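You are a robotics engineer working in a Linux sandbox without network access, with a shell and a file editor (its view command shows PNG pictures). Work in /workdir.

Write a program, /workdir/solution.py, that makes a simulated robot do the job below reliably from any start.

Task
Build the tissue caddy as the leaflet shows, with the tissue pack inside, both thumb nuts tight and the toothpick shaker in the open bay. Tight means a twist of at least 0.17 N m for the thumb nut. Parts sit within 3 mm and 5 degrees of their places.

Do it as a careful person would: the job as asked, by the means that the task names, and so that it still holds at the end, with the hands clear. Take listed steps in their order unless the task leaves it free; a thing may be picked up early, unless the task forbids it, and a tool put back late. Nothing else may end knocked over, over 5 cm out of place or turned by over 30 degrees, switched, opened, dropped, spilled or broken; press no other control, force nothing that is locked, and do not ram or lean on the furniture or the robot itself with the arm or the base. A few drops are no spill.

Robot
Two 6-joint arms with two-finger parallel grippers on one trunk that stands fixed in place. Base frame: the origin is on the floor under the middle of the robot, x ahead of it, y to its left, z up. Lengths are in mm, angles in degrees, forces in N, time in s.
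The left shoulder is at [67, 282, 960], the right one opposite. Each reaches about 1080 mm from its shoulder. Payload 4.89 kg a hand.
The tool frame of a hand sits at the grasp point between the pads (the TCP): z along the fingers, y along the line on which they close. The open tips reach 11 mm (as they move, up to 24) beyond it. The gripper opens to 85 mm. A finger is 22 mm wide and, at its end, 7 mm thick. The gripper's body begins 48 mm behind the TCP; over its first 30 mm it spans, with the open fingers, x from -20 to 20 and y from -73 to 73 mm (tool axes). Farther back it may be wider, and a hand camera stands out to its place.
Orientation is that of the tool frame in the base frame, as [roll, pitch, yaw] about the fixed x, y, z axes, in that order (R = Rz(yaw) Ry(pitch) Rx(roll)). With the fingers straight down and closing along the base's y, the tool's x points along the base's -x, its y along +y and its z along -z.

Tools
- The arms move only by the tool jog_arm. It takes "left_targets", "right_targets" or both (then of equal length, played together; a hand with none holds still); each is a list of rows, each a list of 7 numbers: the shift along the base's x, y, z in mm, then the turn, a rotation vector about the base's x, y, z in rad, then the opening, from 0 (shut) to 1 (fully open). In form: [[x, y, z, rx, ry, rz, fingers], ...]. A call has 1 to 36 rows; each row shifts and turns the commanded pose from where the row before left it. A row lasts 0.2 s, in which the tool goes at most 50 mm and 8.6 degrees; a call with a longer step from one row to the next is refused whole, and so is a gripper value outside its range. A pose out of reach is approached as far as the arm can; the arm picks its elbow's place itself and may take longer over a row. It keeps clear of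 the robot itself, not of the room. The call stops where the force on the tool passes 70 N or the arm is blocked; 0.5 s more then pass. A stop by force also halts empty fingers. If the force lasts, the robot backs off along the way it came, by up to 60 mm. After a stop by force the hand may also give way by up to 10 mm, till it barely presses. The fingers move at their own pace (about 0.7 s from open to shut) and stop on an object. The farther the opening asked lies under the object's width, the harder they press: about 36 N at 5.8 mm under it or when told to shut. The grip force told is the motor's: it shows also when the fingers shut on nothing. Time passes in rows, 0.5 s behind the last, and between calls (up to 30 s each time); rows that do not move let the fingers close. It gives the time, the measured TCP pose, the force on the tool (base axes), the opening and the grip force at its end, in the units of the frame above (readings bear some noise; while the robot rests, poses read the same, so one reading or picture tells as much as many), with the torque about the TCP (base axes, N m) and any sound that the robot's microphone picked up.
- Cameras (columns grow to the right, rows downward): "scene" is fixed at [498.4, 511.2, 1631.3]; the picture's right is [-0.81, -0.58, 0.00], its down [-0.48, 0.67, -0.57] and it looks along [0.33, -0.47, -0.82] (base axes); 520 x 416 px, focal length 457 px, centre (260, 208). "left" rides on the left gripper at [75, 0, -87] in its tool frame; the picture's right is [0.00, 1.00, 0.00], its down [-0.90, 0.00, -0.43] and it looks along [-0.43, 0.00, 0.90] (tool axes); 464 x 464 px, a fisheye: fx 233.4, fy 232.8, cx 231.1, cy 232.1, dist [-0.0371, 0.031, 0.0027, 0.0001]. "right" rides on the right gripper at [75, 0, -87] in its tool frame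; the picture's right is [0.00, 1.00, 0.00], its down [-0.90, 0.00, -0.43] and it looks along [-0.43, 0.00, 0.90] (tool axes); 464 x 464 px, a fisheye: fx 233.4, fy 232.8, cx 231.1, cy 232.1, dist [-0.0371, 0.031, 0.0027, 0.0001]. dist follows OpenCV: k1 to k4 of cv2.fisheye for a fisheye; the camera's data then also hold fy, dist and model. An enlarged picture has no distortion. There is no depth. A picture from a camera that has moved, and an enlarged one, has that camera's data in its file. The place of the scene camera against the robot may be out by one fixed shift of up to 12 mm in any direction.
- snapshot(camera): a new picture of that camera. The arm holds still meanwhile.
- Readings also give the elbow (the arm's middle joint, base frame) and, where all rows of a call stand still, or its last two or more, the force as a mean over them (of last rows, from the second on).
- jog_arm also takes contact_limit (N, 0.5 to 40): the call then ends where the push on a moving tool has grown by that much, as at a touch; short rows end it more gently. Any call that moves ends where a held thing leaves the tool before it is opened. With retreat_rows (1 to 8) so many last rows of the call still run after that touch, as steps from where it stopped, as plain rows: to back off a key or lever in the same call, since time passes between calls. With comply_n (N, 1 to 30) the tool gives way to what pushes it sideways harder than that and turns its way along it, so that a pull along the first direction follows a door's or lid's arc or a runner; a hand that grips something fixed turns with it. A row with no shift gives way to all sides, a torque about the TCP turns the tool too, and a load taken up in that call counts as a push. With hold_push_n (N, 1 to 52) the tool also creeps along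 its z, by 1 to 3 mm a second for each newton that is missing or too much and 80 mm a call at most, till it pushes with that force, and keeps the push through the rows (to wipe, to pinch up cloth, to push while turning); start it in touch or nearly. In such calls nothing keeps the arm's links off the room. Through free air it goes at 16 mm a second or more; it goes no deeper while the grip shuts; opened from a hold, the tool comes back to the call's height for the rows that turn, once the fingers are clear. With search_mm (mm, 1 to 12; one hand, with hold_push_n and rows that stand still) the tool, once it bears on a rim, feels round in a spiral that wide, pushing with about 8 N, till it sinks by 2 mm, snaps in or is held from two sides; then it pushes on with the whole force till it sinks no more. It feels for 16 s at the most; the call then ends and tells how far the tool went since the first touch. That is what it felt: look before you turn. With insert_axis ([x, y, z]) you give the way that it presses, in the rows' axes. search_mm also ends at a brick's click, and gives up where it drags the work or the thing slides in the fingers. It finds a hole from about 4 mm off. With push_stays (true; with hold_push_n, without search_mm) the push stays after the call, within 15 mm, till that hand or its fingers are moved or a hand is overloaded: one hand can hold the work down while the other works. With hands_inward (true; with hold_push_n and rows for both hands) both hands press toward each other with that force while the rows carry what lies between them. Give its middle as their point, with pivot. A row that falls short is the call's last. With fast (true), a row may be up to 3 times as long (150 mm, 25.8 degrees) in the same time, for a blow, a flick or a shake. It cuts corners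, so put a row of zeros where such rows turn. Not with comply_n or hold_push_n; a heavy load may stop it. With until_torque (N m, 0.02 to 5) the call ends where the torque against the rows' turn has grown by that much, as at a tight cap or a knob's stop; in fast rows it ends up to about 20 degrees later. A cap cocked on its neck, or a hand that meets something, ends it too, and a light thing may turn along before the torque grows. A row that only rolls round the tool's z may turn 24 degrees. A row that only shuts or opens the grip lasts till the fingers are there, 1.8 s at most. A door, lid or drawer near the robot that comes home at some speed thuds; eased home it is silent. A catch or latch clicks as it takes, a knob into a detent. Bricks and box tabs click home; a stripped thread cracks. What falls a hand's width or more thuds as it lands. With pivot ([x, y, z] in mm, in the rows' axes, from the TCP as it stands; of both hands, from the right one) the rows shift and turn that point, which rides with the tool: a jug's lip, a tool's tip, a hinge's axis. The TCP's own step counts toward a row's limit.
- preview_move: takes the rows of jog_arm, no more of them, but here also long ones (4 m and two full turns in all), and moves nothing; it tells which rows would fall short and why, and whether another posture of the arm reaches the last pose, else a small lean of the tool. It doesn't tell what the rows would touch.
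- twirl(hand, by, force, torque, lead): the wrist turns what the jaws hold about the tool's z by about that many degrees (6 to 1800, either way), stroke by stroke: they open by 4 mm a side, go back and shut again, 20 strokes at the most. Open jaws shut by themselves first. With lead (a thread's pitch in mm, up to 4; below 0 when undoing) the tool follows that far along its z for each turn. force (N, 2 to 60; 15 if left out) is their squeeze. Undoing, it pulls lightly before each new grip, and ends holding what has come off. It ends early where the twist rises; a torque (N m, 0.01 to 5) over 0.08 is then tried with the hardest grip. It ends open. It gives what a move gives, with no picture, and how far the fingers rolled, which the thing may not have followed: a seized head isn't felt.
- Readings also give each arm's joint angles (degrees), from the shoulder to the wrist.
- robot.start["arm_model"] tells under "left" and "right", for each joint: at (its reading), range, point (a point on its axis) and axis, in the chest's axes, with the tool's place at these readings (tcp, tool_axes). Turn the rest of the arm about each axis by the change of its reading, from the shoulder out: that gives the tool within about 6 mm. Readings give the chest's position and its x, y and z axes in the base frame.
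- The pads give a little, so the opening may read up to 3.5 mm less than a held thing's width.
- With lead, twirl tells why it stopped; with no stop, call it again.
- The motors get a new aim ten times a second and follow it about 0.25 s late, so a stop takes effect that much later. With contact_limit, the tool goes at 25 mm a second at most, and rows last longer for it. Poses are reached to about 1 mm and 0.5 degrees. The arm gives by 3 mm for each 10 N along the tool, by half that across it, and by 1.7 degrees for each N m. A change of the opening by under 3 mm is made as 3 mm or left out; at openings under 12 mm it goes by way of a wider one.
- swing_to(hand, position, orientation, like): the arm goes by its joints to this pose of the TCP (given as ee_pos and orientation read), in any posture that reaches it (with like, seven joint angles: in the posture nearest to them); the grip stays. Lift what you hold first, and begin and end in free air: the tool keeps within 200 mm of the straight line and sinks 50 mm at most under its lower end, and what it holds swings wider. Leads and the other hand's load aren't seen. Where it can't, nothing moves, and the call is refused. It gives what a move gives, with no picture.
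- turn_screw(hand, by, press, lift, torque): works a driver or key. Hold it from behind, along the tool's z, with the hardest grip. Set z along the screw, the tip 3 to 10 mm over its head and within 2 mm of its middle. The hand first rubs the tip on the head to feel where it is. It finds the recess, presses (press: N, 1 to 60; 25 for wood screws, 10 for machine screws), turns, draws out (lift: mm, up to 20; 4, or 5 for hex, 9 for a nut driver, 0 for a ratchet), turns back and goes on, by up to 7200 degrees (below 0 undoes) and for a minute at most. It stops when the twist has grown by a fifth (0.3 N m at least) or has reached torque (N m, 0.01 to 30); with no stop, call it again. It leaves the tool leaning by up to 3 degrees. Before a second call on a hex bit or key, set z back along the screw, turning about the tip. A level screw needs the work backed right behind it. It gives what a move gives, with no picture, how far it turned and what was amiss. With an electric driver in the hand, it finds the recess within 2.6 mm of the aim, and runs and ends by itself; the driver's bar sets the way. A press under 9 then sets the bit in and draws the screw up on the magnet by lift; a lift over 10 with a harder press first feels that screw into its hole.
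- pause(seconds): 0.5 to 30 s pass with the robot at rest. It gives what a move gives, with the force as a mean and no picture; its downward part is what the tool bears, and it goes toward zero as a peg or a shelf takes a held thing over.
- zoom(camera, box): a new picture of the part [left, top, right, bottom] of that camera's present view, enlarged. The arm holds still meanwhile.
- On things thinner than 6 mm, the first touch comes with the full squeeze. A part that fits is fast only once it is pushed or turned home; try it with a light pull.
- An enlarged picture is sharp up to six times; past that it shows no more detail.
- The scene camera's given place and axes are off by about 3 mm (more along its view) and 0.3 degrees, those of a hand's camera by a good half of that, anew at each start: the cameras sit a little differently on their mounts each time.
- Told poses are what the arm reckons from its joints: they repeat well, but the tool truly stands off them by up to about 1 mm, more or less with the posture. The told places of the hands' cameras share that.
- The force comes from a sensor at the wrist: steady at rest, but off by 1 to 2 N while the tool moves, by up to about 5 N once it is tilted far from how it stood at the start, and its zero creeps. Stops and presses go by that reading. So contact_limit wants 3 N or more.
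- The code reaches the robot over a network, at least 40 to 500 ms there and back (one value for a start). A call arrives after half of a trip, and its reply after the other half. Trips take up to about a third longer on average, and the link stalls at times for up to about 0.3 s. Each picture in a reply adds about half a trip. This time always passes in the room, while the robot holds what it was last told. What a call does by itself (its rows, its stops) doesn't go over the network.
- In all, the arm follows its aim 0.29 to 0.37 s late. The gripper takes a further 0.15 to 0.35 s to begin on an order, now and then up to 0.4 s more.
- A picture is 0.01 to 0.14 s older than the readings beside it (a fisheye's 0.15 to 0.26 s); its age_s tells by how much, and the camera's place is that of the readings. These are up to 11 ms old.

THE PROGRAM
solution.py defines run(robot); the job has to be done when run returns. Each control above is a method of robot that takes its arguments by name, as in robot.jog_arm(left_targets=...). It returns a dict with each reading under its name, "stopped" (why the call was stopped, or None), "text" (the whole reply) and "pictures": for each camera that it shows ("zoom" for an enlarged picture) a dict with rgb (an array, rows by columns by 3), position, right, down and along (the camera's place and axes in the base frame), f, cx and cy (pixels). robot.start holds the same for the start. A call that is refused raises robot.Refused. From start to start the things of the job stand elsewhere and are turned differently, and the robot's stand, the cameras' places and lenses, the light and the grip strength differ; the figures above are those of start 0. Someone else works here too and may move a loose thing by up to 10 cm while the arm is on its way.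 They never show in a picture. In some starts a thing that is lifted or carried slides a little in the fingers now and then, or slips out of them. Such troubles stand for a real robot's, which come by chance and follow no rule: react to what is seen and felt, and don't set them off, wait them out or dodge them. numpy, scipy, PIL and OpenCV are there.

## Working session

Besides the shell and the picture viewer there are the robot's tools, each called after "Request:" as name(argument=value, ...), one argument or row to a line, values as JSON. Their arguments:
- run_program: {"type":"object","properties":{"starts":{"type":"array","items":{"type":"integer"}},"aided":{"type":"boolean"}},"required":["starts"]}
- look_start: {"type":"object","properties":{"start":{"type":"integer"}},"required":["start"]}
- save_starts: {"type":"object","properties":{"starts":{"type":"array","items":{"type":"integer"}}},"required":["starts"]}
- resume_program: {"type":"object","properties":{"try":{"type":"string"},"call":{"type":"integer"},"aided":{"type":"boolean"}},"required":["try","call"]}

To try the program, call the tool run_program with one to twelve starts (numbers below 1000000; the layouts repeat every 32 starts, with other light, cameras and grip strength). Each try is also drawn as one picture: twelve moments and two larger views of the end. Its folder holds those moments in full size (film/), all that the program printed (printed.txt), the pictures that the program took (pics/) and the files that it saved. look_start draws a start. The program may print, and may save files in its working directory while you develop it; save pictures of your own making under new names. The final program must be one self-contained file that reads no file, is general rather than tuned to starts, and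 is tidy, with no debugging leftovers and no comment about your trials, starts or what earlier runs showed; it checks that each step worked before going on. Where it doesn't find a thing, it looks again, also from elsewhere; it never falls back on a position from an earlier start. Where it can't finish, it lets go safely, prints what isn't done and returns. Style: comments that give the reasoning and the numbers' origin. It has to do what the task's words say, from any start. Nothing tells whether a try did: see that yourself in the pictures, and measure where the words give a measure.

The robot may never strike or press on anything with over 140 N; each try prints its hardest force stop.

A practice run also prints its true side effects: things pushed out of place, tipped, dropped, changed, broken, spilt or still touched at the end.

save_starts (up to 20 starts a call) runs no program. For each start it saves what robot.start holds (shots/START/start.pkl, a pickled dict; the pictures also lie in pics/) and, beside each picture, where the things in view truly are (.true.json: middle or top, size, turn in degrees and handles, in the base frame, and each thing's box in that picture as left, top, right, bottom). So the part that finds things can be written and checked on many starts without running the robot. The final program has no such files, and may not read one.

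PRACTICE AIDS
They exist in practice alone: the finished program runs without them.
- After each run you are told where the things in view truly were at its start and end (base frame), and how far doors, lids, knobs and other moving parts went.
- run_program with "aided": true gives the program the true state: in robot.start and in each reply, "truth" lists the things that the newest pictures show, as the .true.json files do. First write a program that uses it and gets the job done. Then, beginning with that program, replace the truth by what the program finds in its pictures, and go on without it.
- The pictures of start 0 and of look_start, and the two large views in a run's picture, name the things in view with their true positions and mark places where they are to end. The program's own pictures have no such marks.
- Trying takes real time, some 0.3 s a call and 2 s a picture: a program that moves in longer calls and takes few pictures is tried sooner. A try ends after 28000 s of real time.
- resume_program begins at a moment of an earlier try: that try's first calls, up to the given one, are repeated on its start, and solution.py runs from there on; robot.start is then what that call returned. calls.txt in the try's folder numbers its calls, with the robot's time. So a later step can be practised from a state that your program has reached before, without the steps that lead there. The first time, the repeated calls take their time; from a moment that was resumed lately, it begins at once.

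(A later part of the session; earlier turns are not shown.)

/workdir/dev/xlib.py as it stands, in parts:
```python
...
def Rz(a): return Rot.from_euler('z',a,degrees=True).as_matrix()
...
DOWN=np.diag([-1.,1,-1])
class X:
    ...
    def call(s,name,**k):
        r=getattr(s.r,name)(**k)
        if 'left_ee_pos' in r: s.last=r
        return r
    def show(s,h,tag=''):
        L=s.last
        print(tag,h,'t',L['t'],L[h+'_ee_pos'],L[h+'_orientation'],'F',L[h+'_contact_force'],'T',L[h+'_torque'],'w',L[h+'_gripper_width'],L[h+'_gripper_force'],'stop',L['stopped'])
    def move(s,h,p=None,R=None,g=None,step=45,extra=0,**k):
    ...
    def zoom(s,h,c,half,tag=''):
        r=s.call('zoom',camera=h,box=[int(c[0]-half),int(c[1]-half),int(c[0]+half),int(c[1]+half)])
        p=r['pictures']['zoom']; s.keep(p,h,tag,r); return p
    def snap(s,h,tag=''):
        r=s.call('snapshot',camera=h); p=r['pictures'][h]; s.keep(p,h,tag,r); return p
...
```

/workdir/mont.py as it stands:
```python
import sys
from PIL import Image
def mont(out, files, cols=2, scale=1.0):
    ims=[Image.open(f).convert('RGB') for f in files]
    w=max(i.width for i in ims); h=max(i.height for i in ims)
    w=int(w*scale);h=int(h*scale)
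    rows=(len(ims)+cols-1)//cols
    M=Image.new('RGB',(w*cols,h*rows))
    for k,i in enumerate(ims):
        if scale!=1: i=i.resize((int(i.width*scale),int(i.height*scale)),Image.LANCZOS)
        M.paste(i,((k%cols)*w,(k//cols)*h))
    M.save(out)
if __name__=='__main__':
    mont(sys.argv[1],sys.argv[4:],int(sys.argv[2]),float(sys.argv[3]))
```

```bash
cd /workdir && cat > dev/e3.py <<'EOF'
def run(robot):
    x=X(robot); h='right'
    c=np.array([821.0,-102.5,740]); F=Rz(-86.8)
    R=F@DOWN@Rz(90)
    def W(u,v,z): return c+F@[u,v,z]
    x.move(h,W(0,0,150),R,g=0,extra=3)
    for nm,u,v,z in (('base',-30,0,12),('post',105,-40,74),('stud',45,40,95),('table',-30,-90,0)):
        x.move(h,W(u,v,150)); x.move(h,W(u,v,z+32),extra=1)
        r=x.move(h,W(u,v,z+15),step=1,contact_limit=3); x.show(h,nm); print(r['text'].split('\n')[0])
        x.call('pause',seconds=.5); x.show(h,nm)
        x.move(h,W(u,v,150))
    x.move(h,W(45,-40,150),g=.45,extra=2)
    x.move(h,W(45,-40,60),extra=1); x.call('pause',seconds=.5); x.show(h,'before')
    x.move(h,g=0,extra=2); x.show(h,'grip')
    x.move(h,W(45,-40,85),step=10,extra=1); x.call('pause',seconds=1); x.show(h,'lift')
    x.snap('scene'); x.zoom(h,[231,232],150)
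    p=W(45,-40,85)+[-110,-40,0]
    x.move(h,p,Rz(40)@R,step=25,extra=2); x.show(h,'moved');x.zoom(h,[231,232],150)
    x.move(h,p-[0,0,25],step=8,extra=1); x.show(h,'down')
    x.move(h,g=.45,extra=2); x.move(h,p+[0,0,100])
    x.snap('scene')
EOF
cat dev/xlib.py dev/e3.py > solution.py
```

```text
(no output)
```

Request:
run_program(
  starts=[12],
  aided=true,
)

```text
start 12: the program ran to its end; ended at 58 s after 35 calls; force stops 0; side effects: none; picture: runs/008_start12/film.png
truly, at the start (base frame, mm): caddy frame middle [820.0, -103.0, 787.0], turned -87.0 degrees; cross panel middle [781.0, 142.0, 779.0], turned -37.0 degrees; cross panel middle [838.0, 219.0, 779.0], turned -37.0 degrees; cross panel middle [876.0, 271.0, 779.0], turned -37.0 degrees; long panel middle [895.0, 296.0, 779.0], turned -37.0 degrees; long panel middle [819.0, 194.0, 779.0], turned -37.0 degrees; short panel middle [800.0, 168.0, 779.0], turned -37.0 degrees; short panel middle [857.0, 245.0, 779.0], turned -37.0 degrees; tissue pack middle [754.0, -409.0, 765.0], turned -160.0 degrees; slotted lid middle [895.0, -334.0, 756.0], turned -95.0 degrees; toothpick shaker middle [648.0, 78.0, 783.0], turned -32.0 degrees; thumb nut middle [714.0, -12.0, 747.0], turned 134.0 degrees; thumb nut middle [934.0, 1.0, 747.0], turned -52.0 degrees; panel stand middle [838.0, 219.0, 753.0], turned -127.0 degrees
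truly, at the end (base frame, mm): caddy frame middle [820.0, -103.0, 787.0], turned -87.0 degrees; cross panel middle [781.0, 142.0, 779.0], turned -37.0 degrees; cross panel middle [838.0, 219.0, 779.0], turned -37.0 degrees; cross panel middle [876.0, 271.0, 779.0], turned -37.0 degrees; long panel middle [895.0, 296.0, 779.0], turned -37.0 degrees; long panel middle [819.0, 194.0, 779.0], turned -37.0 degrees; short panel middle [800.0, 168.0, 779.0], turned -37.0 degrees; short panel middle [857.0, 245.0, 779.0], turned -37.0 degrees; tissue pack middle [754.0, -409.0, 765.0], turned -160.0 degrees; slotted lid middle [895.0, -334.0, 756.0], turned -95.0 degrees; toothpick shaker middle [648.0, 78.0, 783.0], turned -32.0 degrees; thumb nut middle [714.0, -12.0, 747.0], turned 134.0 degrees; thumb nut middle [934.0, 1.0, 747.0], turned -52.0 degrees; lid rest middle [895.0, -334.0, 746.0], turned -95.0 degrees; panel stand middle [838.0, 219.0, 753.0], turned -127.0 degrees
base right t 11.5 [796.9, -92.5, 779.6] [-179.4, 0.2, 18.7] F [-0.7, -0.4, 2.6] T [0.01, -0.02, 0.02] w 0.0 19.8 stop None
t: 11.5
base right t 12.6 [796.9, -92.5, 779.6] [-179.4, 0.2, 18.7] F [0.0, -0.1, 2.8] T [-0.01, -0.03, 0.0] w 0.0 19.8 stop None
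post right t 20.5 [764.6, -230.1, 841.3] [-179.4, 0.2, 18.7] F [-0.1, 0.0, 0.2] T [-0.01, -0.02, 0.01] w 0.0 19.4 stop None
t: 20.5
post right t 21.6 [764.6, -230.1, 841.4] [-179.4, 0.2, 18.7] F [-0.1, -0.3, 0.2] T [0.03, -0.02, 0.01] w 0.0 19.9 stop None
stud right t 29.3 [840.7, -165.4, 861.7] [-179.4, 0.2, 18.7] F [0.1, -0.4, -0.1] T [0.05, 0.01, 0.02] w 0.0 19.5 stop None
t: 29.3
stud right t 30.4 [840.7, -165.4, 861.8] [-179.4, 0.2, 18.7] F [0.2, -0.6, 0.1] T [0.07, 0.02, 0.02] w 0.0 19.7 stop None
table right t 38.8 [707.8, -100.2, 767.2] [-179.0, 0.0, 19.9] F [0.1, 0.1, 0.2] T [-0.02, -0.01, 0.01] w 0.0 20.2 stop None
t: 38.8
table right t 39.9 [707.8, -100.2, 767.2] [-179.0, 0.0, 19.9] F [0.1, -0.2, 0.1] T [0.02, 0.0, 0.01] w 0.0 19.8 stop None
before right t 45.3 [760.7, -169.5, 812.4] [-179.5, 0.0, 18.9] F [-0.3, -0.4, 0.0] T [0.06, -0.06, 0.01] w 38.0 0.1 stop None
grip right t 47.2 [760.7, -169.5, 812.3] [-179.5, 0.0, 18.9] F [-0.2, -0.1, 0.1] T [0.0, -0.04, 0.0] w 0.0 21.2 stop None
lift right t 50.3 [760.7, -169.6, 837.2] [-179.5, 0.0, 18.9] F [-0.1, 0.0, 0.0] T [-0.02, -0.02, -0.02] w 0.0 21.7 stop None
moved right t 52.6 [650.9, -209.6, 837.3] [-179.5, -0.2, 59.0] F [0.3, 0.1, 0.1] T [-0.01, 0.03, 0.0] w 0.0 21.2 stop None
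down right t 54.4 [650.8, -209.4, 812.5] [-179.5, -0.1, 58.9] F [0.2, 0.1, 0.5] T [-0.01, 0.03, 0.0] w 0.0 21.9 stop None
```

```bash
cd /workdir
mkdir -p src && cat > src/a_geometry.py <<'EOF'
"""Builds the tissue caddy that the leaflet shows."""
import math

import cv2
import numpy as np
from scipy.ndimage import gaussian_filter1d, map_coordinates
from scipy.optimize import least_squares
from scipy.spatial import ConvexHull
from scipy.spatial.transform import Rotation

# --------------------------------------------------------------------------------------------
# Poses are 4 x 4 matrices; lengths are in mm and angles in degrees.
# --------------------------------------------------------------------------------------------

X, Y, Z = np.eye(3)
inv = np.linalg.inv


class Trouble(Exception):
    """A step didn't work; the text says which."""


def unit(v):
    return v / np.maximum(np.linalg.norm(v, axis=-1, keepdims=True), 1e-12)


def dots(a, b):
    return (a * b).sum(-1)


def wrap(angle):
    return (angle + 180) % 360 - 180


def shift(x=0.0, y=0.0, z=0.0):
    pose = np.eye(4)
    pose[:3, 3] = x, y, z
    return pose


def turn(vector):
    """The turn about a vector, by its length."""
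    pose = np.eye(4)
    pose[:3, :3] = cv2.Rodrigues(np.radians(np.asarray(vector, float)))[0]
    return pose


def place(x, y, z, yaw=0.0):
    return shift(x, y, z) @ turn(Z * yaw)


def nudge(step):
    """The pose of six numbers: a shift and a turn vector."""
    return shift(*step[:3]) @ turn(step[3:])


def steps_of(pose):
    """The six numbers of a pose, as nudge takes them."""
    return np.r_[pose[:3, 3], Rotation.from_matrix(pose[:3, :3]).as_rotvec(degrees=True)]


def carry(pose, points):
    return np.asarray(points, float) @ pose[:3, :3].T + pose[:3, 3]


def yaw_of(pose):
    return math.degrees(math.atan2(pose[1, 0], pose[0, 0]))


def heading(yaw):
    return turn(Z * yaw)[:3, 0]


def angle_between(a, b):
    return math.degrees(math.acos(np.clip(unit(a) @ unit(b), -1, 1)))


def distance(a, b):
    return float(np.linalg.norm(a[:3, 3] - b[:3, 3]))


DOWN = turn(Y * 180)  # fingers straight down, closing along y, the camera on the -x side


def hand_pose(position, yaw=0.0, lean=(0.0, 0.0, 0.0)):
    """Fingers down, turned by yaw and then leaned by a level turn vector."""
    return shift(*position) @ turn(lean) @ turn(Z * yaw) @ DOWN


def yaw_and_lean(pose):
    """Undoes hand_pose."""
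    axis = np.cross(-Z, pose[:3, 2])
    lean = unit(axis) * angle_between(-Z, pose[:3, 2])
    return yaw_of(turn(-lean) @ pose @ DOWN), lean


class Piece:
    """A convex solid: the hull of some corners, swollen by a rounding radius."""

    def __init__(self, corners, colour=None, radius=0.0):
        self.corners, self.colour, self.radius = np.asarray(corners, float), colour, radius
        self.hull = ConvexHull(self.corners)
        self.planes = np.unique(self.hull.equations.round(5), axis=0) - [0, 0, 0, radius]

    def edge_samples(self, pitch):
        """Points on the edges, each with the edge's direction and its two faces' normals."""
        normals, samples = self.hull.equations[:, :3], []
        for face, others in enumerate(self.hull.neighbors):
            for k, other in enumerate(others):
                if other > face and normals[face] @ normals[other] < 0.9999:
                    a, b = self.corners[np.delete(self.hull.simplices[face], k)]
                    count = max(1, round(np.linalg.norm(b - a) / pitch))
                    samples += [(a + (b - a) * (i + 0.5) / count, unit(b - a),
                                 normals[face], normals[other]) for i in range(count)]
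        return np.array(samples)

    def entry(self, origin, rays):
        """At which multiple of each ray the solid begins; inf for rays that miss it."""
        slope = rays @ self.planes[:, :3].T
        slope[np.abs(slope) < 1e-9] = 1e-9
        at = -(self.planes[:, :3] @ origin + self.planes[:, 3]) / slope
        first = np.where(slope < 0, at, -np.inf).max(-1)
        last = np.where(slope > 0, at, np.inf).min(-1)
        return np.where((first < last) & (last > 0), first, np.inf)

    def gap(self, points):
        """A lower bound on the points' distances from the solid; below 0 inside it."""
        return (points @ self.planes[:, :3].T + self.planes[:, 3]).max(-1)


def block(xs, ys, zs, colour=None, radius=0.0):
    spans = [(min(span) + radius, max(span) - radius) for span in (xs, ys, zs)]
    return Piece([(x, y, z) for x in spans[0] for y in spans[1] for z in spans[2]], colour, radius)


def lathe(profile, colour=None, at=(0.0, 0.0), sides=24):
    """A round solid about an upright axis, from (radius, height) pairs."""
    angles = np.arange(sides) * 2 * np.pi / sides
    return Piece([(at[0] + r * math.cos(a), at[1] + r * math.sin(a), z)
                  for r, z in profile for a in angles], colour)


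class Shape:
    """A thing made of convex pieces, with samples on the edges of those that have a colour."""

    def __init__(self, pieces, pitch=4.0):
        self.pieces = pieces
        self.corners = np.concatenate([piece.corners for piece in pieces])
        sampled = [(piece, piece.edge_samples(pitch)) for piece in pieces if piece.colour]
        if sampled:
            self.edges = np.concatenate([edges for _, edges in sampled])
            self.colours = np.concatenate([[p.colour] * len(edges) for p, edges in sampled])
            self.radii = np.concatenate([[p.radius] * len(edges) for p, edges in sampled])

    def entry(self, pose, origin, rays):
        origin, rays = carry(inv(pose), origin), rays @ pose[:3, :3]
        return np.min([piece.entry(origin, rays) for piece in self.pieces], axis=0)

    def gap(self, pose, points):
        points = carry(inv(pose), points)
        return np.min([piece.gap(points) for piece in self.pieces], axis=0)


EOF
cat > src/b_parts.py <<'EOF'
# --------------------------------------------------------------------------------------------
# The kit and the gripper, as measured in close pictures and by touch. Each shape has its origin
# in the middle of its underside and x along its length.
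# --------------------------------------------------------------------------------------------

TABLE = 740.0
FLOOR, RIM, STUD_TIP = 16.0, 78.0, 95.0  # the frame's base, posts and studs end at these heights
POST_XS, POST_Y = (-105.0, 45.0, 105.0), 40.0
STUDS = ((-105.0, -40.0), (45.0, 40.0))
PANEL_HEIGHT, PANEL_LENGTHS = 61.5, {"cross": 71.0, "long": 141.0, "short": 51.0}
RACK_FLOOR, RACK_PITCH = 8.0, 32.0
LID_THICKNESS, LID_REST = 8.0, 12.0
PACK_HEIGHT, NUT_HEIGHT, SHAKER_HEIGHT = 50.0, 15.0, 86.0

FRAME = Shape(
    [block((-119, 119), (-54, 54), (0, FLOOR), "walnut", 1.5)]
    + [block((x - 8, x + 8), (y - 8, y + 8), (FLOOR - 1, RIM), "walnut", 0.6)
       for x in POST_XS for y in (-POST_Y, POST_Y)]
    + [lathe([(3, RIM), (3, STUD_TIP - 2), (2.2, STUD_TIP)], None, at, 8) for at in STUDS])
PANELS = {kind: Shape([block((-length / 2, length / 2), (-2.5, 2.5), (0, PANEL_HEIGHT), "pine", 0.6)], 2.5)
          for kind, length in PANEL_LENGTHS.items()}
RACK = Shape([block((-45, 45), (-112, 112), (0, RACK_FLOOR)),
              block((-20, 20), (-112, 112), (0, 26))])
LID = Shape([block((-83, 83), (14, 50), (0, LID_THICKNESS), "walnut"),
             block((-83, 83), (-50, -14), (0, LID_THICKNESS), "walnut"),
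             block((-83, -36), (-50, 50), (0, LID_THICKNESS), "walnut"),
             block((36, 83), (-50, 50), (0, LID_THICKNESS), "walnut")])
PACK = Shape([block((-61, 61), (-28, 28), (0, PACK_HEIGHT), "blue", 4.0)])
NUT = Shape([lathe([(10.5, 3), (11.5, 4), (11.5, 14), (10.3, NUT_HEIGHT)], "brass"),
             lathe([(7, 0), (7, 4)], "brass", sides=12)], 6.0)
SHAKER = Shape([lathe([(19, 0), (19, 70)], "green"),
                lathe([(20, 68), (20, 83), (17, SHAKER_HEIGHT)])], 3.0)

CAMERA_ON_HAND = shift(75, 0, -87) @ turn(Y * -25.5) @ turn(Z * 90)  # right, down, along


def tip_reach(width):
    """How far the fingertips lie beyond the TCP: 11 mm open and 24 mm shut, on an arc between."""
    return 24.2 - 13.2 * (max(width - 8, 0) / 77) ** 2


def gripper(width):
    """The hand in its tool frame, a little oversize: pads, links, body, camera and wrist."""
    tip, half, pieces = tip_reach(width), width / 2, []
    for side in (-1, 1):
        pieces.append(block((-11, 11), (side * half, side * (half + 7.5)), (tip - 38, tip)))
        pieces.append(Piece([(sx * x, side * y, z) for sx in (-1, 1) for x, y, z in (
            (9, half + 7, tip - 16), (9, half + 13, tip - 20), (14, half + 20, tip - 42),
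            (20, half + 3, tip - 44), (14, half + 33, tip - 58), (14, 70, -78), (20, 5, -78))]))
    return Shape(pieces + [block((-38, 38), (-45, 45), (-300, -60)), block((-20, 20), (-40, 40), (-60, -48)),
                           block((45, 105), (-25, 25), (-135, -86))])


EOF
cat > src/c_vision.py <<'EOF'
# --------------------------------------------------------------------------------------------
# Seeing: colours, and outlines of known shapes
# --------------------------------------------------------------------------------------------

def ramp(value, start, end):
    return np.clip((value - start) / (end - start), 0, 1)


def log_colour(rgb):
    return np.log(rgb.astype(np.float32) + 4)


class Picture:
    """An undistorted picture with its camera's pose and the solids that may hide things in it."""

    def __init__(self, data, white, mount=np.eye(4), blockers=()):
        self.rgb, self.f = data["rgb"], data["f"]
        self.centre = np.array([data["cx"], data["cy"]]) - 0.5  # told from the pixels' corner
        self.size = np.array(self.rgb.shape[1::-1])
        self.told = shift(*data["position"])
        axes = np.column_stack([data["right"], data["down"], data["along"]])
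        self.told[:3, :3] = Rotation.from_matrix(axes).as_matrix()
        self.pose = self.told @ mount
        self.blockers = list(blockers)
        # Dividing by the table's colour takes out the camera's cast and the light's strength.
        self.logs = log_colour(cv2.GaussianBlur(self.rgb.astype(np.float32), (0, 0), 0.7)) - white
        self.masks = {}

    @property
    def eye(self):
        return self.pose[:3, 3]

    def pixels(self, points, pose=None):
        local = carry(inv(self.pose if pose is None else pose), points)
        return self.centre + self.f * local[..., :2] / np.maximum(local[..., 2:], 1.0)

    def rays(self, pixels):
        flat = (np.asarray(pixels, float) - self.centre) / self.f
        return np.concatenate([flat, np.ones_like(flat[..., :1])], -1) @ self.pose[:3, :3].T

    def on_level(self, pixels, height):
        rays = self.rays(pixels)
        return self.eye + rays * (height - self.eye[2]) / rays[..., 2:]

    def holds(self, pixels, margin=1):
        return ((pixels >= margin) & (pixels <= self.size - 1 - margin)).all(-1)

    def mask(self, colour):
        """How well each pixel fits a part's colour, from 0 to 1."""
        if colour not in self.masks:
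            red, green, blue = np.moveaxis(self.logs, -1, 0)
            warm, yellow = red - green, green - blue
            if colour == "walnut":
                fit = ramp(warm, 0.10, 0.22) * ramp(yellow - warm, 0.30, 0.16)
            elif colour == "pine":
                fit = ramp(yellow, 0.12, 0.26) * ramp(warm, 0.0, 0.07) * ramp(yellow - warm, 0.04, 0.14)
                fit *= ramp(yellow, 0.95, 0.75)
            elif colour == "brass":
                fit = ramp(yellow, 0.55, 0.85) * ramp(warm, -0.02, 0.06)
            elif colour == "green":
                fit = ramp(-warm, 0.20, 0.40) * ramp(yellow, 0.10, 0.25)
            else:
                fit = ramp(blue - red, 0.12, 0.26) * ramp(green, -1.5, -1.1)
            self.masks[colour] = fit.astype(np.float32)
        return self.masks[colour]

    def read(self, image, pixels):
        return map_coordinates(image, [pixels[..., 1], pixels[..., 0]], order=1, mode="nearest")

    def hidden(self, points, others=()):
        """Which points lie behind a hand or one of the other things, given as (shape, pose)."""
        rays, hit = points - self.eye, np.zeros(points.shape[:-1], bool)
        for shape, pose in self.blockers + list(others):
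            hit |= shape.entry(pose, self.eye, rays) < 1
        return hit

    def outline(self, shape, pose, others, width):
        """The shape's outline where it is in clear view for width pixels on both sides.

        Gives the points (in the shape's frame), their pixels, outward normals and colours."""
        eye = carry(inv(pose), self.eye)
        points, along, face_a, face_b = np.moveaxis(shape.edges, 1, 0)
        rays = points - eye
        keep = (dots(rays, face_a) < 0) != (dots(rays, face_b) < 0)
        out = unit(np.cross(rays[keep], along[keep]))
        out *= np.sign(dots(out, (face_a + face_b)[keep]))[:, None]
        points, colours = points[keep] + out * shape.radii[keep, None], shape.colours[keep]
        pixel = np.linalg.norm(points - eye, axis=1, keepdims=True) / self.f
        world, world_out = carry(pose, points), out @ pose[:3, :3].T * pixel
        pixels = self.pixels(world)
        tangent = unit(self.pixels(carry(pose, points + along[keep] * 0.1)) - pixels)
        normals = tangent[:, ::-1] * [1, -1]
        normals *= np.sign(dots(normals, self.pixels(world + world_out) - pixels))[:, None]
        good = self.holds(pixels, width + 2) & ((world - self.eye) @ self.pose[:3, 2] > 20)
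        for step in (-width, 1, width):
            beside = world + world_out * step
            good &= ~self.hidden(beside, others)
            if step > 0:
                good &= np.isinf(shape.entry(pose, self.eye, beside - self.eye))
        return points[good], pixels[good], normals[good], colours[good]

    def read_colours(self, pixels, colours):
        """Each point's fit to its own colour; the points run along the first axis."""
        values = np.zeros(pixels.shape[:-1])
        for colour in set(colours):
            values[colours == colour] = self.read(self.mask(colour), pixels[colours == colour])
        return values

    def match_edges(self, shape, pose, others, width):
        """Finds the true edge within width pixels of each outline point.

        Gives the points that have one, the edge's pixels and normals, and the number tried."""
        points, pixels, normals, colours = self.outline(shape, pose, others, min(width, 5))
        if not len(points):
            return points, pixels, normals, 0
        offsets = np.arange(-width - 3, width + 3.1, 0.5)
        lines = pixels[:, None] + offsets[:, None] * normals[:, None]
        sideways = normals[:, None, ::-1] * [1, -1]
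        # The colour mask tells which edge is the part's own: its colour inside, none outside.
        fit = sum(self.read_colours(lines + k * sideways, colours) for k in (-1, 0, 1)) / 3
        drop = np.zeros_like(fit)
        drop[:, 6:-6] = (fit[:, :-12] + fit[:, 2:-10] - fit[:, 10:-2] - fit[:, 12:]) / 2
        # The plain picture's steepest step there tells where it is to a fraction of a pixel.
        slope = np.linalg.norm([
            gaussian_filter1d(sum(self.read(plane, lines + k * sideways) for k in (-1, 0, 1)), 1.6, order=1)
            for plane in np.moveaxis(self.rgb.astype(np.float32), -1, 0)], axis=0)
        peaks = (slope >= np.roll(slope, 1, 1)) & (slope >= np.roll(slope, -1, 1)) & (drop > 0.45)
        merit = peaks * drop * np.sqrt(slope) * (1 - 0.5 * np.abs(offsets) / width)
        rows, best = np.arange(len(points)), merit.argmax(1).clip(1, len(offsets) - 2)
        before, top, after = (slope[rows, best + k] for k in (-1, 0, 1))
        found = offsets[best] + 0.25 * (before - after) / np.minimum(before - 2 * top + after, -1e-6)
        good = merit[rows, best] > 0
        return points[good], (pixels + found[:, None] * normals)[good], normals[good], len(points)


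class Fit:
    """A fitted pose, with the share and the number of outline points that lie on true edges."""

    def __init__(self, pose, share, count):
        self.pose, self.share, self.count = pose, share, count


ON_TABLE = np.array([30, 30, 0.7, 0.1, 0.1, 30])  # how loose each of a pose's six numbers is


def fit_outline(shape, guess, pictures, loose=ON_TABLE, others=(), widths=(14, 7, 3, 2), about=np.eye(4)):
    """Moves a shape till its outline lies on the pictures' edges, searching ever more narrowly.

    loose gives the spread of the guess, in the frame about (given in the shape's frame)."""
    step, misses, tried = np.zeros(6), np.zeros(0), 0

    def posed(step):
        return guess @ about @ nudge(step) @ inv(about)

    for width in widths:
        matches = [picture.match_edges(shape, posed(step), others, width) for picture in pictures]

        def errors(step):
            pose = posed(step)
            return np.concatenate([dots(picture.pixels(carry(pose, points)) - pixels, normals)
                                   for picture, (points, pixels, normals, _) in zip(pictures, matches)])

        def weighed(step):
            # Far misses are other things' edges and count little. Neighbouring points share
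            # their errors, so the guess is weighed as if a point were good to one pixel only.
            scale, error = 0.2 + width / 6, errors(step)
            return np.r_[np.sign(error) * scale * np.sqrt(np.log1p((error / scale) ** 2)), step / loose]

        step = least_squares(weighed, step, x_scale=np.minimum(loose, 1), max_nfev=20).x
        misses, tried = np.abs(errors(step)), sum(match[3] for match in matches)
    count = int((misses < 1.3).sum())
    return Fit(posed(step), count / max(tried, 1), count)


def fit_mount(shape, guess, pictures, others):
    """Fits a camera's true seat on its hand to pictures of one resting thing from several sides.

    Gives the correction of the told camera pose and the thing's Fit."""
    # The told seat is out by about 2 mm and 0.2 degrees.
    loose, step = np.r_[30, 30, 0.3, 0.1, 0.1, 30, 2, 2, 2, 0.2, 0.2, 0.2], np.zeros(12)
    for width in (12, 6, 3, 2):
        matches = [picture.match_edges(shape, guess @ nudge(step[:6]), others, width) for picture in pictures]

        def weighed(step):
            pose, mount, scale = guess @ nudge(step[:6]), nudge(step[6:]), 0.2 + width / 6
            error = np.concatenate([
                dots(picture.pixels(carry(pose, points), picture.told @ mount) - pixels, normals)
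                for picture, (points, pixels, normals, _) in zip(pictures, matches)])
            return np.r_[np.sign(error) * scale * np.sqrt(np.log1p((error / scale) ** 2)), step / loose]

        step = least_squares(weighed, step, x_scale=np.minimum(loose, 1), max_nfev=20).x
        for picture in pictures:
            picture.pose = picture.told @ nudge(step[6:])
    return nudge(step[6:]), fit_outline(shape, guess @ nudge(step[:6]), pictures, others=others, widths=(2,))


EOF
cat > src/d_arm.py <<'EOF'
# --------------------------------------------------------------------------------------------
# An arm with its gripper and camera
# --------------------------------------------------------------------------------------------

class Arm:
    ROW_SHIFT, ROW_TURN, ROWS = 48.0, 8.4, 36  # just inside what jog_arm takes
    WRIST_RANGE = 168.0  # the last joint ends at 175 degrees

    def __init__(self, link, name):
        self.link, self.name = link, name
        self.side = 1 if name == "left" else -1
        self.opening = self.width
        self.mount, self.white = np.eye(4), None
        # The arm's lengths, from its model: the shoulder, elbow and first wrist axes are parallel.
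        model = link.state["arm_model"][name]
        points, across = np.array(model["point"]), np.array(model["axis"][1])
        flat = points - np.outer(points @ across, across)
        self.base = points[0] + link.state["chest position"]
        self.offset = (points[6] - points[0]) @ across
        self.span = np.linalg.norm(flat[3] - flat[1]) + np.linalg.norm(flat[4] - flat[3])
        self.wrist = np.linalg.norm(np.cross(flat[6] - flat[4], model["axis"][6]))
        self.hand = (np.array(model["tcp"]) - points[5]) @ np.array(model["tool_axes"])[:, 2]

    @property
    def pose(self):
        pose = shift(*self.link.state[self.name + "_ee_pos"])
        angles = self.link.state[self.name + "_orientation"]
        pose[:3, :3] = Rotation.from_euler("xyz", angles, degrees=True).as_matrix()
        return pose

    @property
    def width(self):
        return self.link.state[self.name + "_gripper_width"]

    @property
    def force(self):
        return np.array(self.link.state[self.name + "_contact_force"])

    @property
    def torque(self):
        return np.array(self.link.state[self.name + "_torque"])

    def posture(self, pose):
        """For a tool pose: the reach to spare, the last joint's angle and the arm's bearing."""
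        centre = pose[:3, 3] - self.hand * pose[:3, 2] - self.base
        radius = max(math.hypot(*centre[:2]), abs(self.offset) + 1)
        bearing = math.degrees(math.atan2(centre[1], centre[0]) - math.asin(self.offset / radius))
        across = heading(bearing + 90)
        link = unit(np.cross(pose[:3, 2], across))
        spare = self.span - np.linalg.norm(centre - self.wrist * link - self.offset * across)
        roll = math.degrees(math.atan2(link @ pose[:3, 1], -link @ pose[:3, 0]))
        return spare, roll, bearing

    def reaches(self, pose, spare=8.0):
        reach, roll, _ = self.posture(pose)
        return reach >= spare and abs(roll) <= self.WRIST_RANGE

    def outward(self, point):
        return unit((np.asarray(point) - self.base) * [1, 1, 0])

    def drawn_in(self, pose, spare=8.0):
        """The pose, drawn toward the shoulder as far as it takes to be in reach."""
        for _ in range(8):
            lack = spare - self.posture(pose)[0]
            if lack < 0.2:
                break
            pose = shift(*(-lack * self.outward(pose[:3, 3]))) @ pose
        return pose

    def between(self, start, end, speed, turn_speed):
        """Poses for the rows of a straight move that turns the way the wrist allows."""
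        ends = []
        for pose in (start, end):
            yaw, lean = yaw_and_lean(pose)
            _, roll, bearing = self.posture(pose)
            ends.append(np.r_[pose[:3, 3], bearing - roll + wrap(yaw - bearing + roll), lean])
        change = ends[1] - ends[0]
        count = max(1, math.ceil(np.linalg.norm(change[:3]) / speed),
                    math.ceil((abs(change[3]) + np.linalg.norm(change[4:])) / turn_speed))
        shares = np.arange(1, count + 1) / count
        if count > 2:  # half-length first and last rows keep a held thing from being jerked
            shares = np.r_[(np.arange(count) + 0.5) / count, 1]
        rows = [ends[0] + change * share for share in shares]
        return [self.drawn_in(hand_pose(row[:3], row[3], row[4:]), 2.0) for row in rows]

    def move(self, *goals, speed=42.0, rest=0, **options):
        """Goes through the goals in straight lines, at speed mm a row; gives why it stopped."""
        poses = [self.pose]
        for goal in goals:
            poses += self.between(poses[-1], goal, speed, self.ROW_TURN * 0.95)
        rows = []
        for before, after in zip(poses, poses[1:]):
            step = np.r_[after[:3, 3] - before[:3, 3], steps_of(after @ inv(before))[3:]]
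            parts = math.ceil(max(np.linalg.norm(step[:3]) / self.ROW_SHIFT,
                                  np.linalg.norm(step[3:]) / self.ROW_TURN, 1))
            rows += [np.r_[step[:3], np.radians(step[3:])] / parts] * parts
        return self.jog(rows + [np.zeros(6)] * rest, **options)

    def jog(self, rows, **options):
        rows = [[*map(float, row), min(1.0, max(0.0, self.opening / 85))] for row in rows]
        for first in range(0, len(rows), self.ROWS):
            reply = self.link.call("jog_arm", **{self.name + "_targets": rows[first:first + self.ROWS]}, **options)
            if reply["stopped"]:
                return reply["stopped"]
        return None

    def settle(self, goal, shift_error=0.25, turn_error=0.12):
        """Takes out what a move leaves over, which can be 1 mm and 0.5 degrees."""
        for _ in range(4):
            error = steps_of(inv(goal) @ self.pose)
            if np.linalg.norm(error[:3]) < shift_error and np.linalg.norm(error[3:]) < turn_error:
                break
            self.move(goal, rest=2)

    def set_opening(self, opening):
        self.opening = opening
        self.jog([np.zeros(6)] * 2)
        return self.width

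    def photograph(self, points, others=(), margin=8):
        """An enlarged picture from the hand's camera that takes in the points."""
        local = carry(inv(self.pose @ CAMERA_ON_HAND), points)
        lens = self.link.state["lenses"][self.name]
        angles = np.arctan2(np.linalg.norm(local[:, :2], axis=1), local[:, 2])
        pixels = unit(local[:, :2]) * angles[:, None] * lens["f"] + [lens["cx"], lens["cy"]]
        # Beyond 0.8 rad from the axis an undistorted picture is stretched too much to be of use.
        low, high = (np.clip(edge, 45, 419) for edge in (pixels.min(0) - margin, pixels.max(0) + margin))
        half = max(39.0, *(high - low) / 2)  # no sharper past six times
        middle = np.clip((low + high) / 2, 45 + half, 419 - half)
        box = [int(round(value)) for value in (*(middle - half), *(middle + half))]
        data = self.link.call("zoom", camera=self.name, box=box)["pictures"]["zoom"]
        hand = (gripper(self.width), self.pose)
        return Picture(data, self.white, self.mount, [hand, *others])


class Link:
    """The robot, with its latest readings."""

    def __init__(self, robot):
        self.robot, self.state = robot, dict(robot.start)
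        self.state["lenses"] = robot.start["pictures"]

    def call(self, name, **arguments):
        reply = getattr(self.robot, name)(**arguments)
        self.state.update(reply)
        return reply


EOF
cat > dev/dbg.py <<'EOF'
import pickle, time
np.set_printoptions(precision=2, suppress=True, linewidth=170)
PICS=[]
def keep(tag,p,**k):
    PICS.append(dict(tag=tag,rgb=p.rgb,f=p.f,centre=p.centre,told=p.told,pose=p.pose,**k)); return p
def dump(): pickle.dump(PICS,open('log.pkl','wb'))
def show(a,tag=''):
    L=a.link.state; h=a.name
    print(f"{tag} {h} t={L['t']}",L[h+'_ee_pos'],L[h+'_orientation'],'F',L[h+'_contact_force'],'T',L[h+'_torque'],'w',L[h+'_gripper_width'],L[h+'_gripper_force'],'stop',L['stopped'])
def truths(link,name):
    return [place(t['centre'][0],t['centre'][1],t['foot_top_z'][0],t['yaw']) for t in link.state['truth'] if t['name']==name]
def sp(T): return f"({T[0,3]:.2f},{T[1,3]:.2f},{T[2,3]:.2f}) yaw {yaw_of(T):.2f} tilt {angle_between(T[:3,2],Z):.2f}"
def note(r):
    print('   TEXT:',' | '.join(l for l in r['text'].split('\n') if not l.startswith(('left_','right_','chest','t:','left joints','right joints'))))
EOF
cat > dev/e3.py <<'EOF'
def run(robot):
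    link=Link(robot); L,Rr=Arm(link,'left'),Arm(link,'right')
    for a in (L,Rr):
        print(a.base,a.offset,a.span,a.wrist,a.hand,a.posture(a.pose),link.state[a.name+'_joint angles']); a.white=np.log(np.array([140.,140,140]))
    a=Rr; F=truths(link,'caddy frame')[0]; fy=yaw_of(F)
    def W(u,v,z,yaw=90): return F@hand_pose((u,v,z),yaw)
    a.move(W(0,0,170)); show(a); print(a.posture(a.pose),link.state['right_joint angles'])
    pics=[]
    for yaw,off in ((90,0),(0,0),(180,0)):
        a.move(W(0,0,170,yaw),rest=2); show(a); print(a.posture(a.pose),link.state['right_joint angles'])
        pics.append(keep('cal',a.photograph(carry(F,FRAME.corners)),hand=a.pose,w=a.width))
    a.white=np.log(np.median(pics[0].rgb[:100].reshape(-1,3),axis=0)+4)
    for p in pics: p.logs+=np.log(np.array([140.,140,140]))-a.white
    t=time.time(); a.mount,f=fit_mount(FRAME,F,pics,[]); print(steps_of(a.mount),sp(f.pose),f.share,f.count,time.time()-t); F=f.pose
    a.opening=0; a.move(W(0,0,170))
    for nm,u,v,z in (('base',-30,0,16),('post',105,-40,78),('stud',45,40,95),('table',-30,-90,0)):
        a.move(W(u,v,150),W(u,v,z+32),rest=1); 
        a.move(W(u,v,z+15),speed=1,contact_limit=3)
        link.call('pause',seconds=.5); show(a,nm)
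        a.move(W(u,v,150))
    a.opening=38; a.move(W(45,-40,150,0),rest=2); g=W(45,-40,70,0)
    a.move(g); show(a,'arrive'); a.settle(g); show(a,'settled'); print(g[:3,3]); link.call('pause',seconds=.5); show(a,'before')
    a.set_opening(0); show(a,'grip')
    a.move(shift(z=25)@g,speed=8); link.call('pause',seconds=1); show(a,'lift')
    keep('lifted',a.photograph(carry(F,FRAME.corners)),hand=a.pose,w=a.width)
    g2=shift(-110,-40,0)@g@turn(Z*-40)
    a.move(shift(z=25)@g2,speed=25,rest=2); show(a,'moved')
    a.move(g2,speed=8,rest=2); show(a,'down'); a.set_opening(38); a.move(shift(z=100)@g2)
    print('expected',sp(g2@inv(g)@F))
    dump()
EOF
cat src/[a-d]_*.py dev/dbg.py dev/e3.py > solution.py
```

```text
(no output)
```

Request:
run_program(
  starts=[12],
  aided=true,
)

```text
start 12: the program ran to its end; ended at 71 s after 39 calls; force stops 0; side effects: tc nut0 on the floor; picture: runs/009_start12/film.png
truly, at the start (base frame, mm): caddy frame middle [820.0, -103.0, 787.0], turned -87.0 degrees; cross panel middle [781.0, 142.0, 779.0], turned -37.0 degrees; cross panel middle [838.0, 219.0, 779.0], turned -37.0 degrees; cross panel middle [876.0, 271.0, 779.0], turned -37.0 degrees; long panel middle [895.0, 296.0, 779.0], turned -37.0 degrees; long panel middle [819.0, 194.0, 779.0], turned -37.0 degrees; short panel middle [800.0, 168.0, 779.0], turned -37.0 degrees; short panel middle [857.0, 245.0, 779.0], turned -37.0 degrees; tissue pack middle [754.0, -409.0, 765.0], turned -160.0 degrees; slotted lid middle [895.0, -334.0, 756.0], turned -95.0 degrees; toothpick shaker middle [648.0, 78.0, 783.0], turned -32.0 degrees; thumb nut middle [714.0, -12.0, 747.0], turned 134.0 degrees; thumb nut middle [934.0, 1.0, 747.0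], turned -52.0 degrees; panel stand middle [838.0, 219.0, 753.0], turned -127.0 degrees
truly, at the end (base frame, mm): caddy frame middle [671.0, -130.0, 787.0], turned -47.0 degrees; cross panel middle [781.0, 142.0, 779.0], turned -37.0 degrees; cross panel middle [838.0, 219.0, 779.0], turned -37.0 degrees; cross panel middle [876.0, 271.0, 779.0], turned -37.0 degrees; long panel middle [895.0, 296.0, 779.0], turned -37.0 degrees; long panel middle [819.0, 194.0, 779.0], turned -37.0 degrees; short panel middle [800.0, 168.0, 779.0], turned -37.0 degrees; short panel middle [857.0, 245.0, 779.0], turned -37.0 degrees; tissue pack middle [754.0, -409.0, 765.0], turned -160.0 degrees; slotted lid middle [895.0, -334.0, 756.0], turned -95.0 degrees; toothpick shaker middle [648.0, 78.0, 783.0], turned -32.0 degrees; thumb nut middle [-58.0, 353.0, 7.0], turned -64.0 degrees; thumb nut middle [934.0, 1.0, 747.0], turned -52.0 degrees; lid rest middle [895.0, -334.0, 746.0], turned -95.0 degrees; panel stand middle [838.0, 219.0, 753.0], turned -127.0 degrees; leaflet middle [1111.0, -126.0, 873.0], turned -101.0 degrees
05.6, 90.0, 10.2]
 right t=2.7 [819.6, -102.3, 909.2] [-179.8, 0.0, -177.1] F [-0.1, -0.1, 0.1] T [0.01, -0.05, 0.0] w 85.1 0.0 stop None
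(np.float64(78.85278540048), 10.488588869770377, 13.38852638772269) [13.4, 50.6, 0.0, 50.9, 101.4, 90.2, 10.5]
 right t=4.0 [820.8, -103.2, 910.3] [179.7, -0.1, -177.1] F [0.1, -0.1, -0.1] T [-0.01, 0.0, 0.0] w 85.1 0.1 stop None
(np.float64(78.12704176355487), 10.255783624484554, 13.155644715695868) [13.2, 50.6, 0.0, 50.7, 101.3, 89.7, 10.3]
 right t=7.8 [819.4, -103.3, 910.7] [-179.9, 0.1, 93.3] F [-0.3, 0.0, -0.1] T [-0.01, -0.07, 0.0] w 85.1 0.0 stop None
(np.float64(78.73679562546579), 99.98890668625063, 13.288737404411592) [13.3, 50.6, 0.0, 50.8, 101.2, 90.1, 100.0]
 right t=13.8 [819.4, -103.1, 910.4] [180.0, 0.2, -87.0] F [0.0, -0.3, -0.4] T [0.02, -0.03, -0.01] w 85.1 0.1 stop None
(np.float64(79.61332525424234), -79.78030163101081, 13.219637419272159) [13.2, 50.5, 0.0, 51.0, 101.5, 89.8, -79.7]
[0. 0. 0. 0. 0. 0.] (820.00,-103.00,740.00) yaw -87.00 tilt 0.00 0.0 0 0.05332326889038086
base right t=23.3 [818.8, -73.4, 779.7] [-179.6, -0.1, -177.0] F [0.2, -0.2, 0.0] T [0.01, 0.03, 0.0] w 0.0 19.8 stop None
post right t=30.9 [785.6, -209.9, 841.8] [179.8, 0.0, -177.0] F [0.5, -0.4, 0.3] T [0.03, 0.08, 0.01] w 0.0 20.8 stop None
stud right t=38.0 [862.6, -145.7, 858.8] [179.8, 0.0, -177.0] F [0.0, -0.3, -0.2] T [0.04, -0.01, 0.01] w 0.0 20.2 stop None
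table right t=45.7 [728.2, -78.0, 763.7] [-179.7, -0.1, -177.1] F [-0.1, -0.4, 0.6] T [0.05, 0.0, 0.01] w 0.0 20.7 stop None
arrive right t=52.2 [782.1, -150.1, 809.7] [179.9, 0.2, 93.3] F [-0.4, -0.5, 0.3] T [0.06, -0.07, 0.0] w 38.0 0.0 stop None
settled right t=57.4 [782.8, -149.9, 809.7] [180.0, 0.2, 92.8] F [-0.3, 0.1, -0.1] T [-0.02, -0.05, -0.01] w 38.0 0.0 stop None
[ 782.41 -150.03  810.  ]
before right t=58.5 [782.8, -149.9, 809.8] [180.0, 0.2, 92.8] F [-0.3, 0.3, 0.2] T [-0.04, -0.05, -0.02] w 38.0 0.0 stop None
grip right t=60.3 [782.7, -150.0, 809.7] [-179.9, -0.3, 92.7] F [-0.8, 0.1, 0.4] T [-0.04, 0.07, -0.01] w 16.0 26.5 stop None
lift right t=63.5 [782.1, -150.1, 835.2] [179.9, 0.2, 93.3] F [0.0, 0.5, -3.2] T [-0.12, 0.09, 0.0] w 16.0 26.9 stop None
moved right t=66.1 [673.0, -190.0, 835.5] [-179.6, 0.0, 132.9] F [0.3, 0.1, -2.6] T [-0.06, 0.05, -0.03] w 16.0 27.4 stop None
down right t=68.2 [673.0, -190.2, 811.1] [179.9, 0.2, 132.8] F [0.6, -1.7, 0.9] T [-0.05, -0.04, -0.03] w 16.0 26.5 stop None
expected (670.97,-129.84,740.00) yaw -47.00 tilt 0.00
```

```bash
cd /workdir && R=runs/009_start12; head -3 $R/printed.txt; ls $R/film; python3 mont.py tmp/a.png 4 0.9 $R/film/*.png
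```

```text
[ 59.9 420.  959.8] -134.03369 817.0228670265819 99.98131158935364 242.3485 (np.float64(342.5949856936423), -6.784407625507556, -6.784417862446356) [6.8, -0.1, 0.0, 109.2, 109.0, 90.0, 6.8]
[  59.9 -420.   959.8] 133.98523 816.9309684401817 99.94789156271581 241.9596 (np.float64(308.88390667190146), 10.237160083549858, 10.137160083549855) [10.2, 2.3, 0.0, 103.2, 105.6, 90.0, 10.2]
 right t=2.7 [819.6, -102.3, 909.2] [-179.8, 0.0, -177.1] F [-0.1, -0.1, 0.1] T [0.01, -0.05, 0.0] w 85.1 0.0 stop None
00_0s.png
01_8s.png
02_14s.png
03_19s.png
04_25s.png
05_30s.png
06_45s.png
07_51s.png
08_56s.png
09_62s.png
10_68s.png
11_71s.png
```

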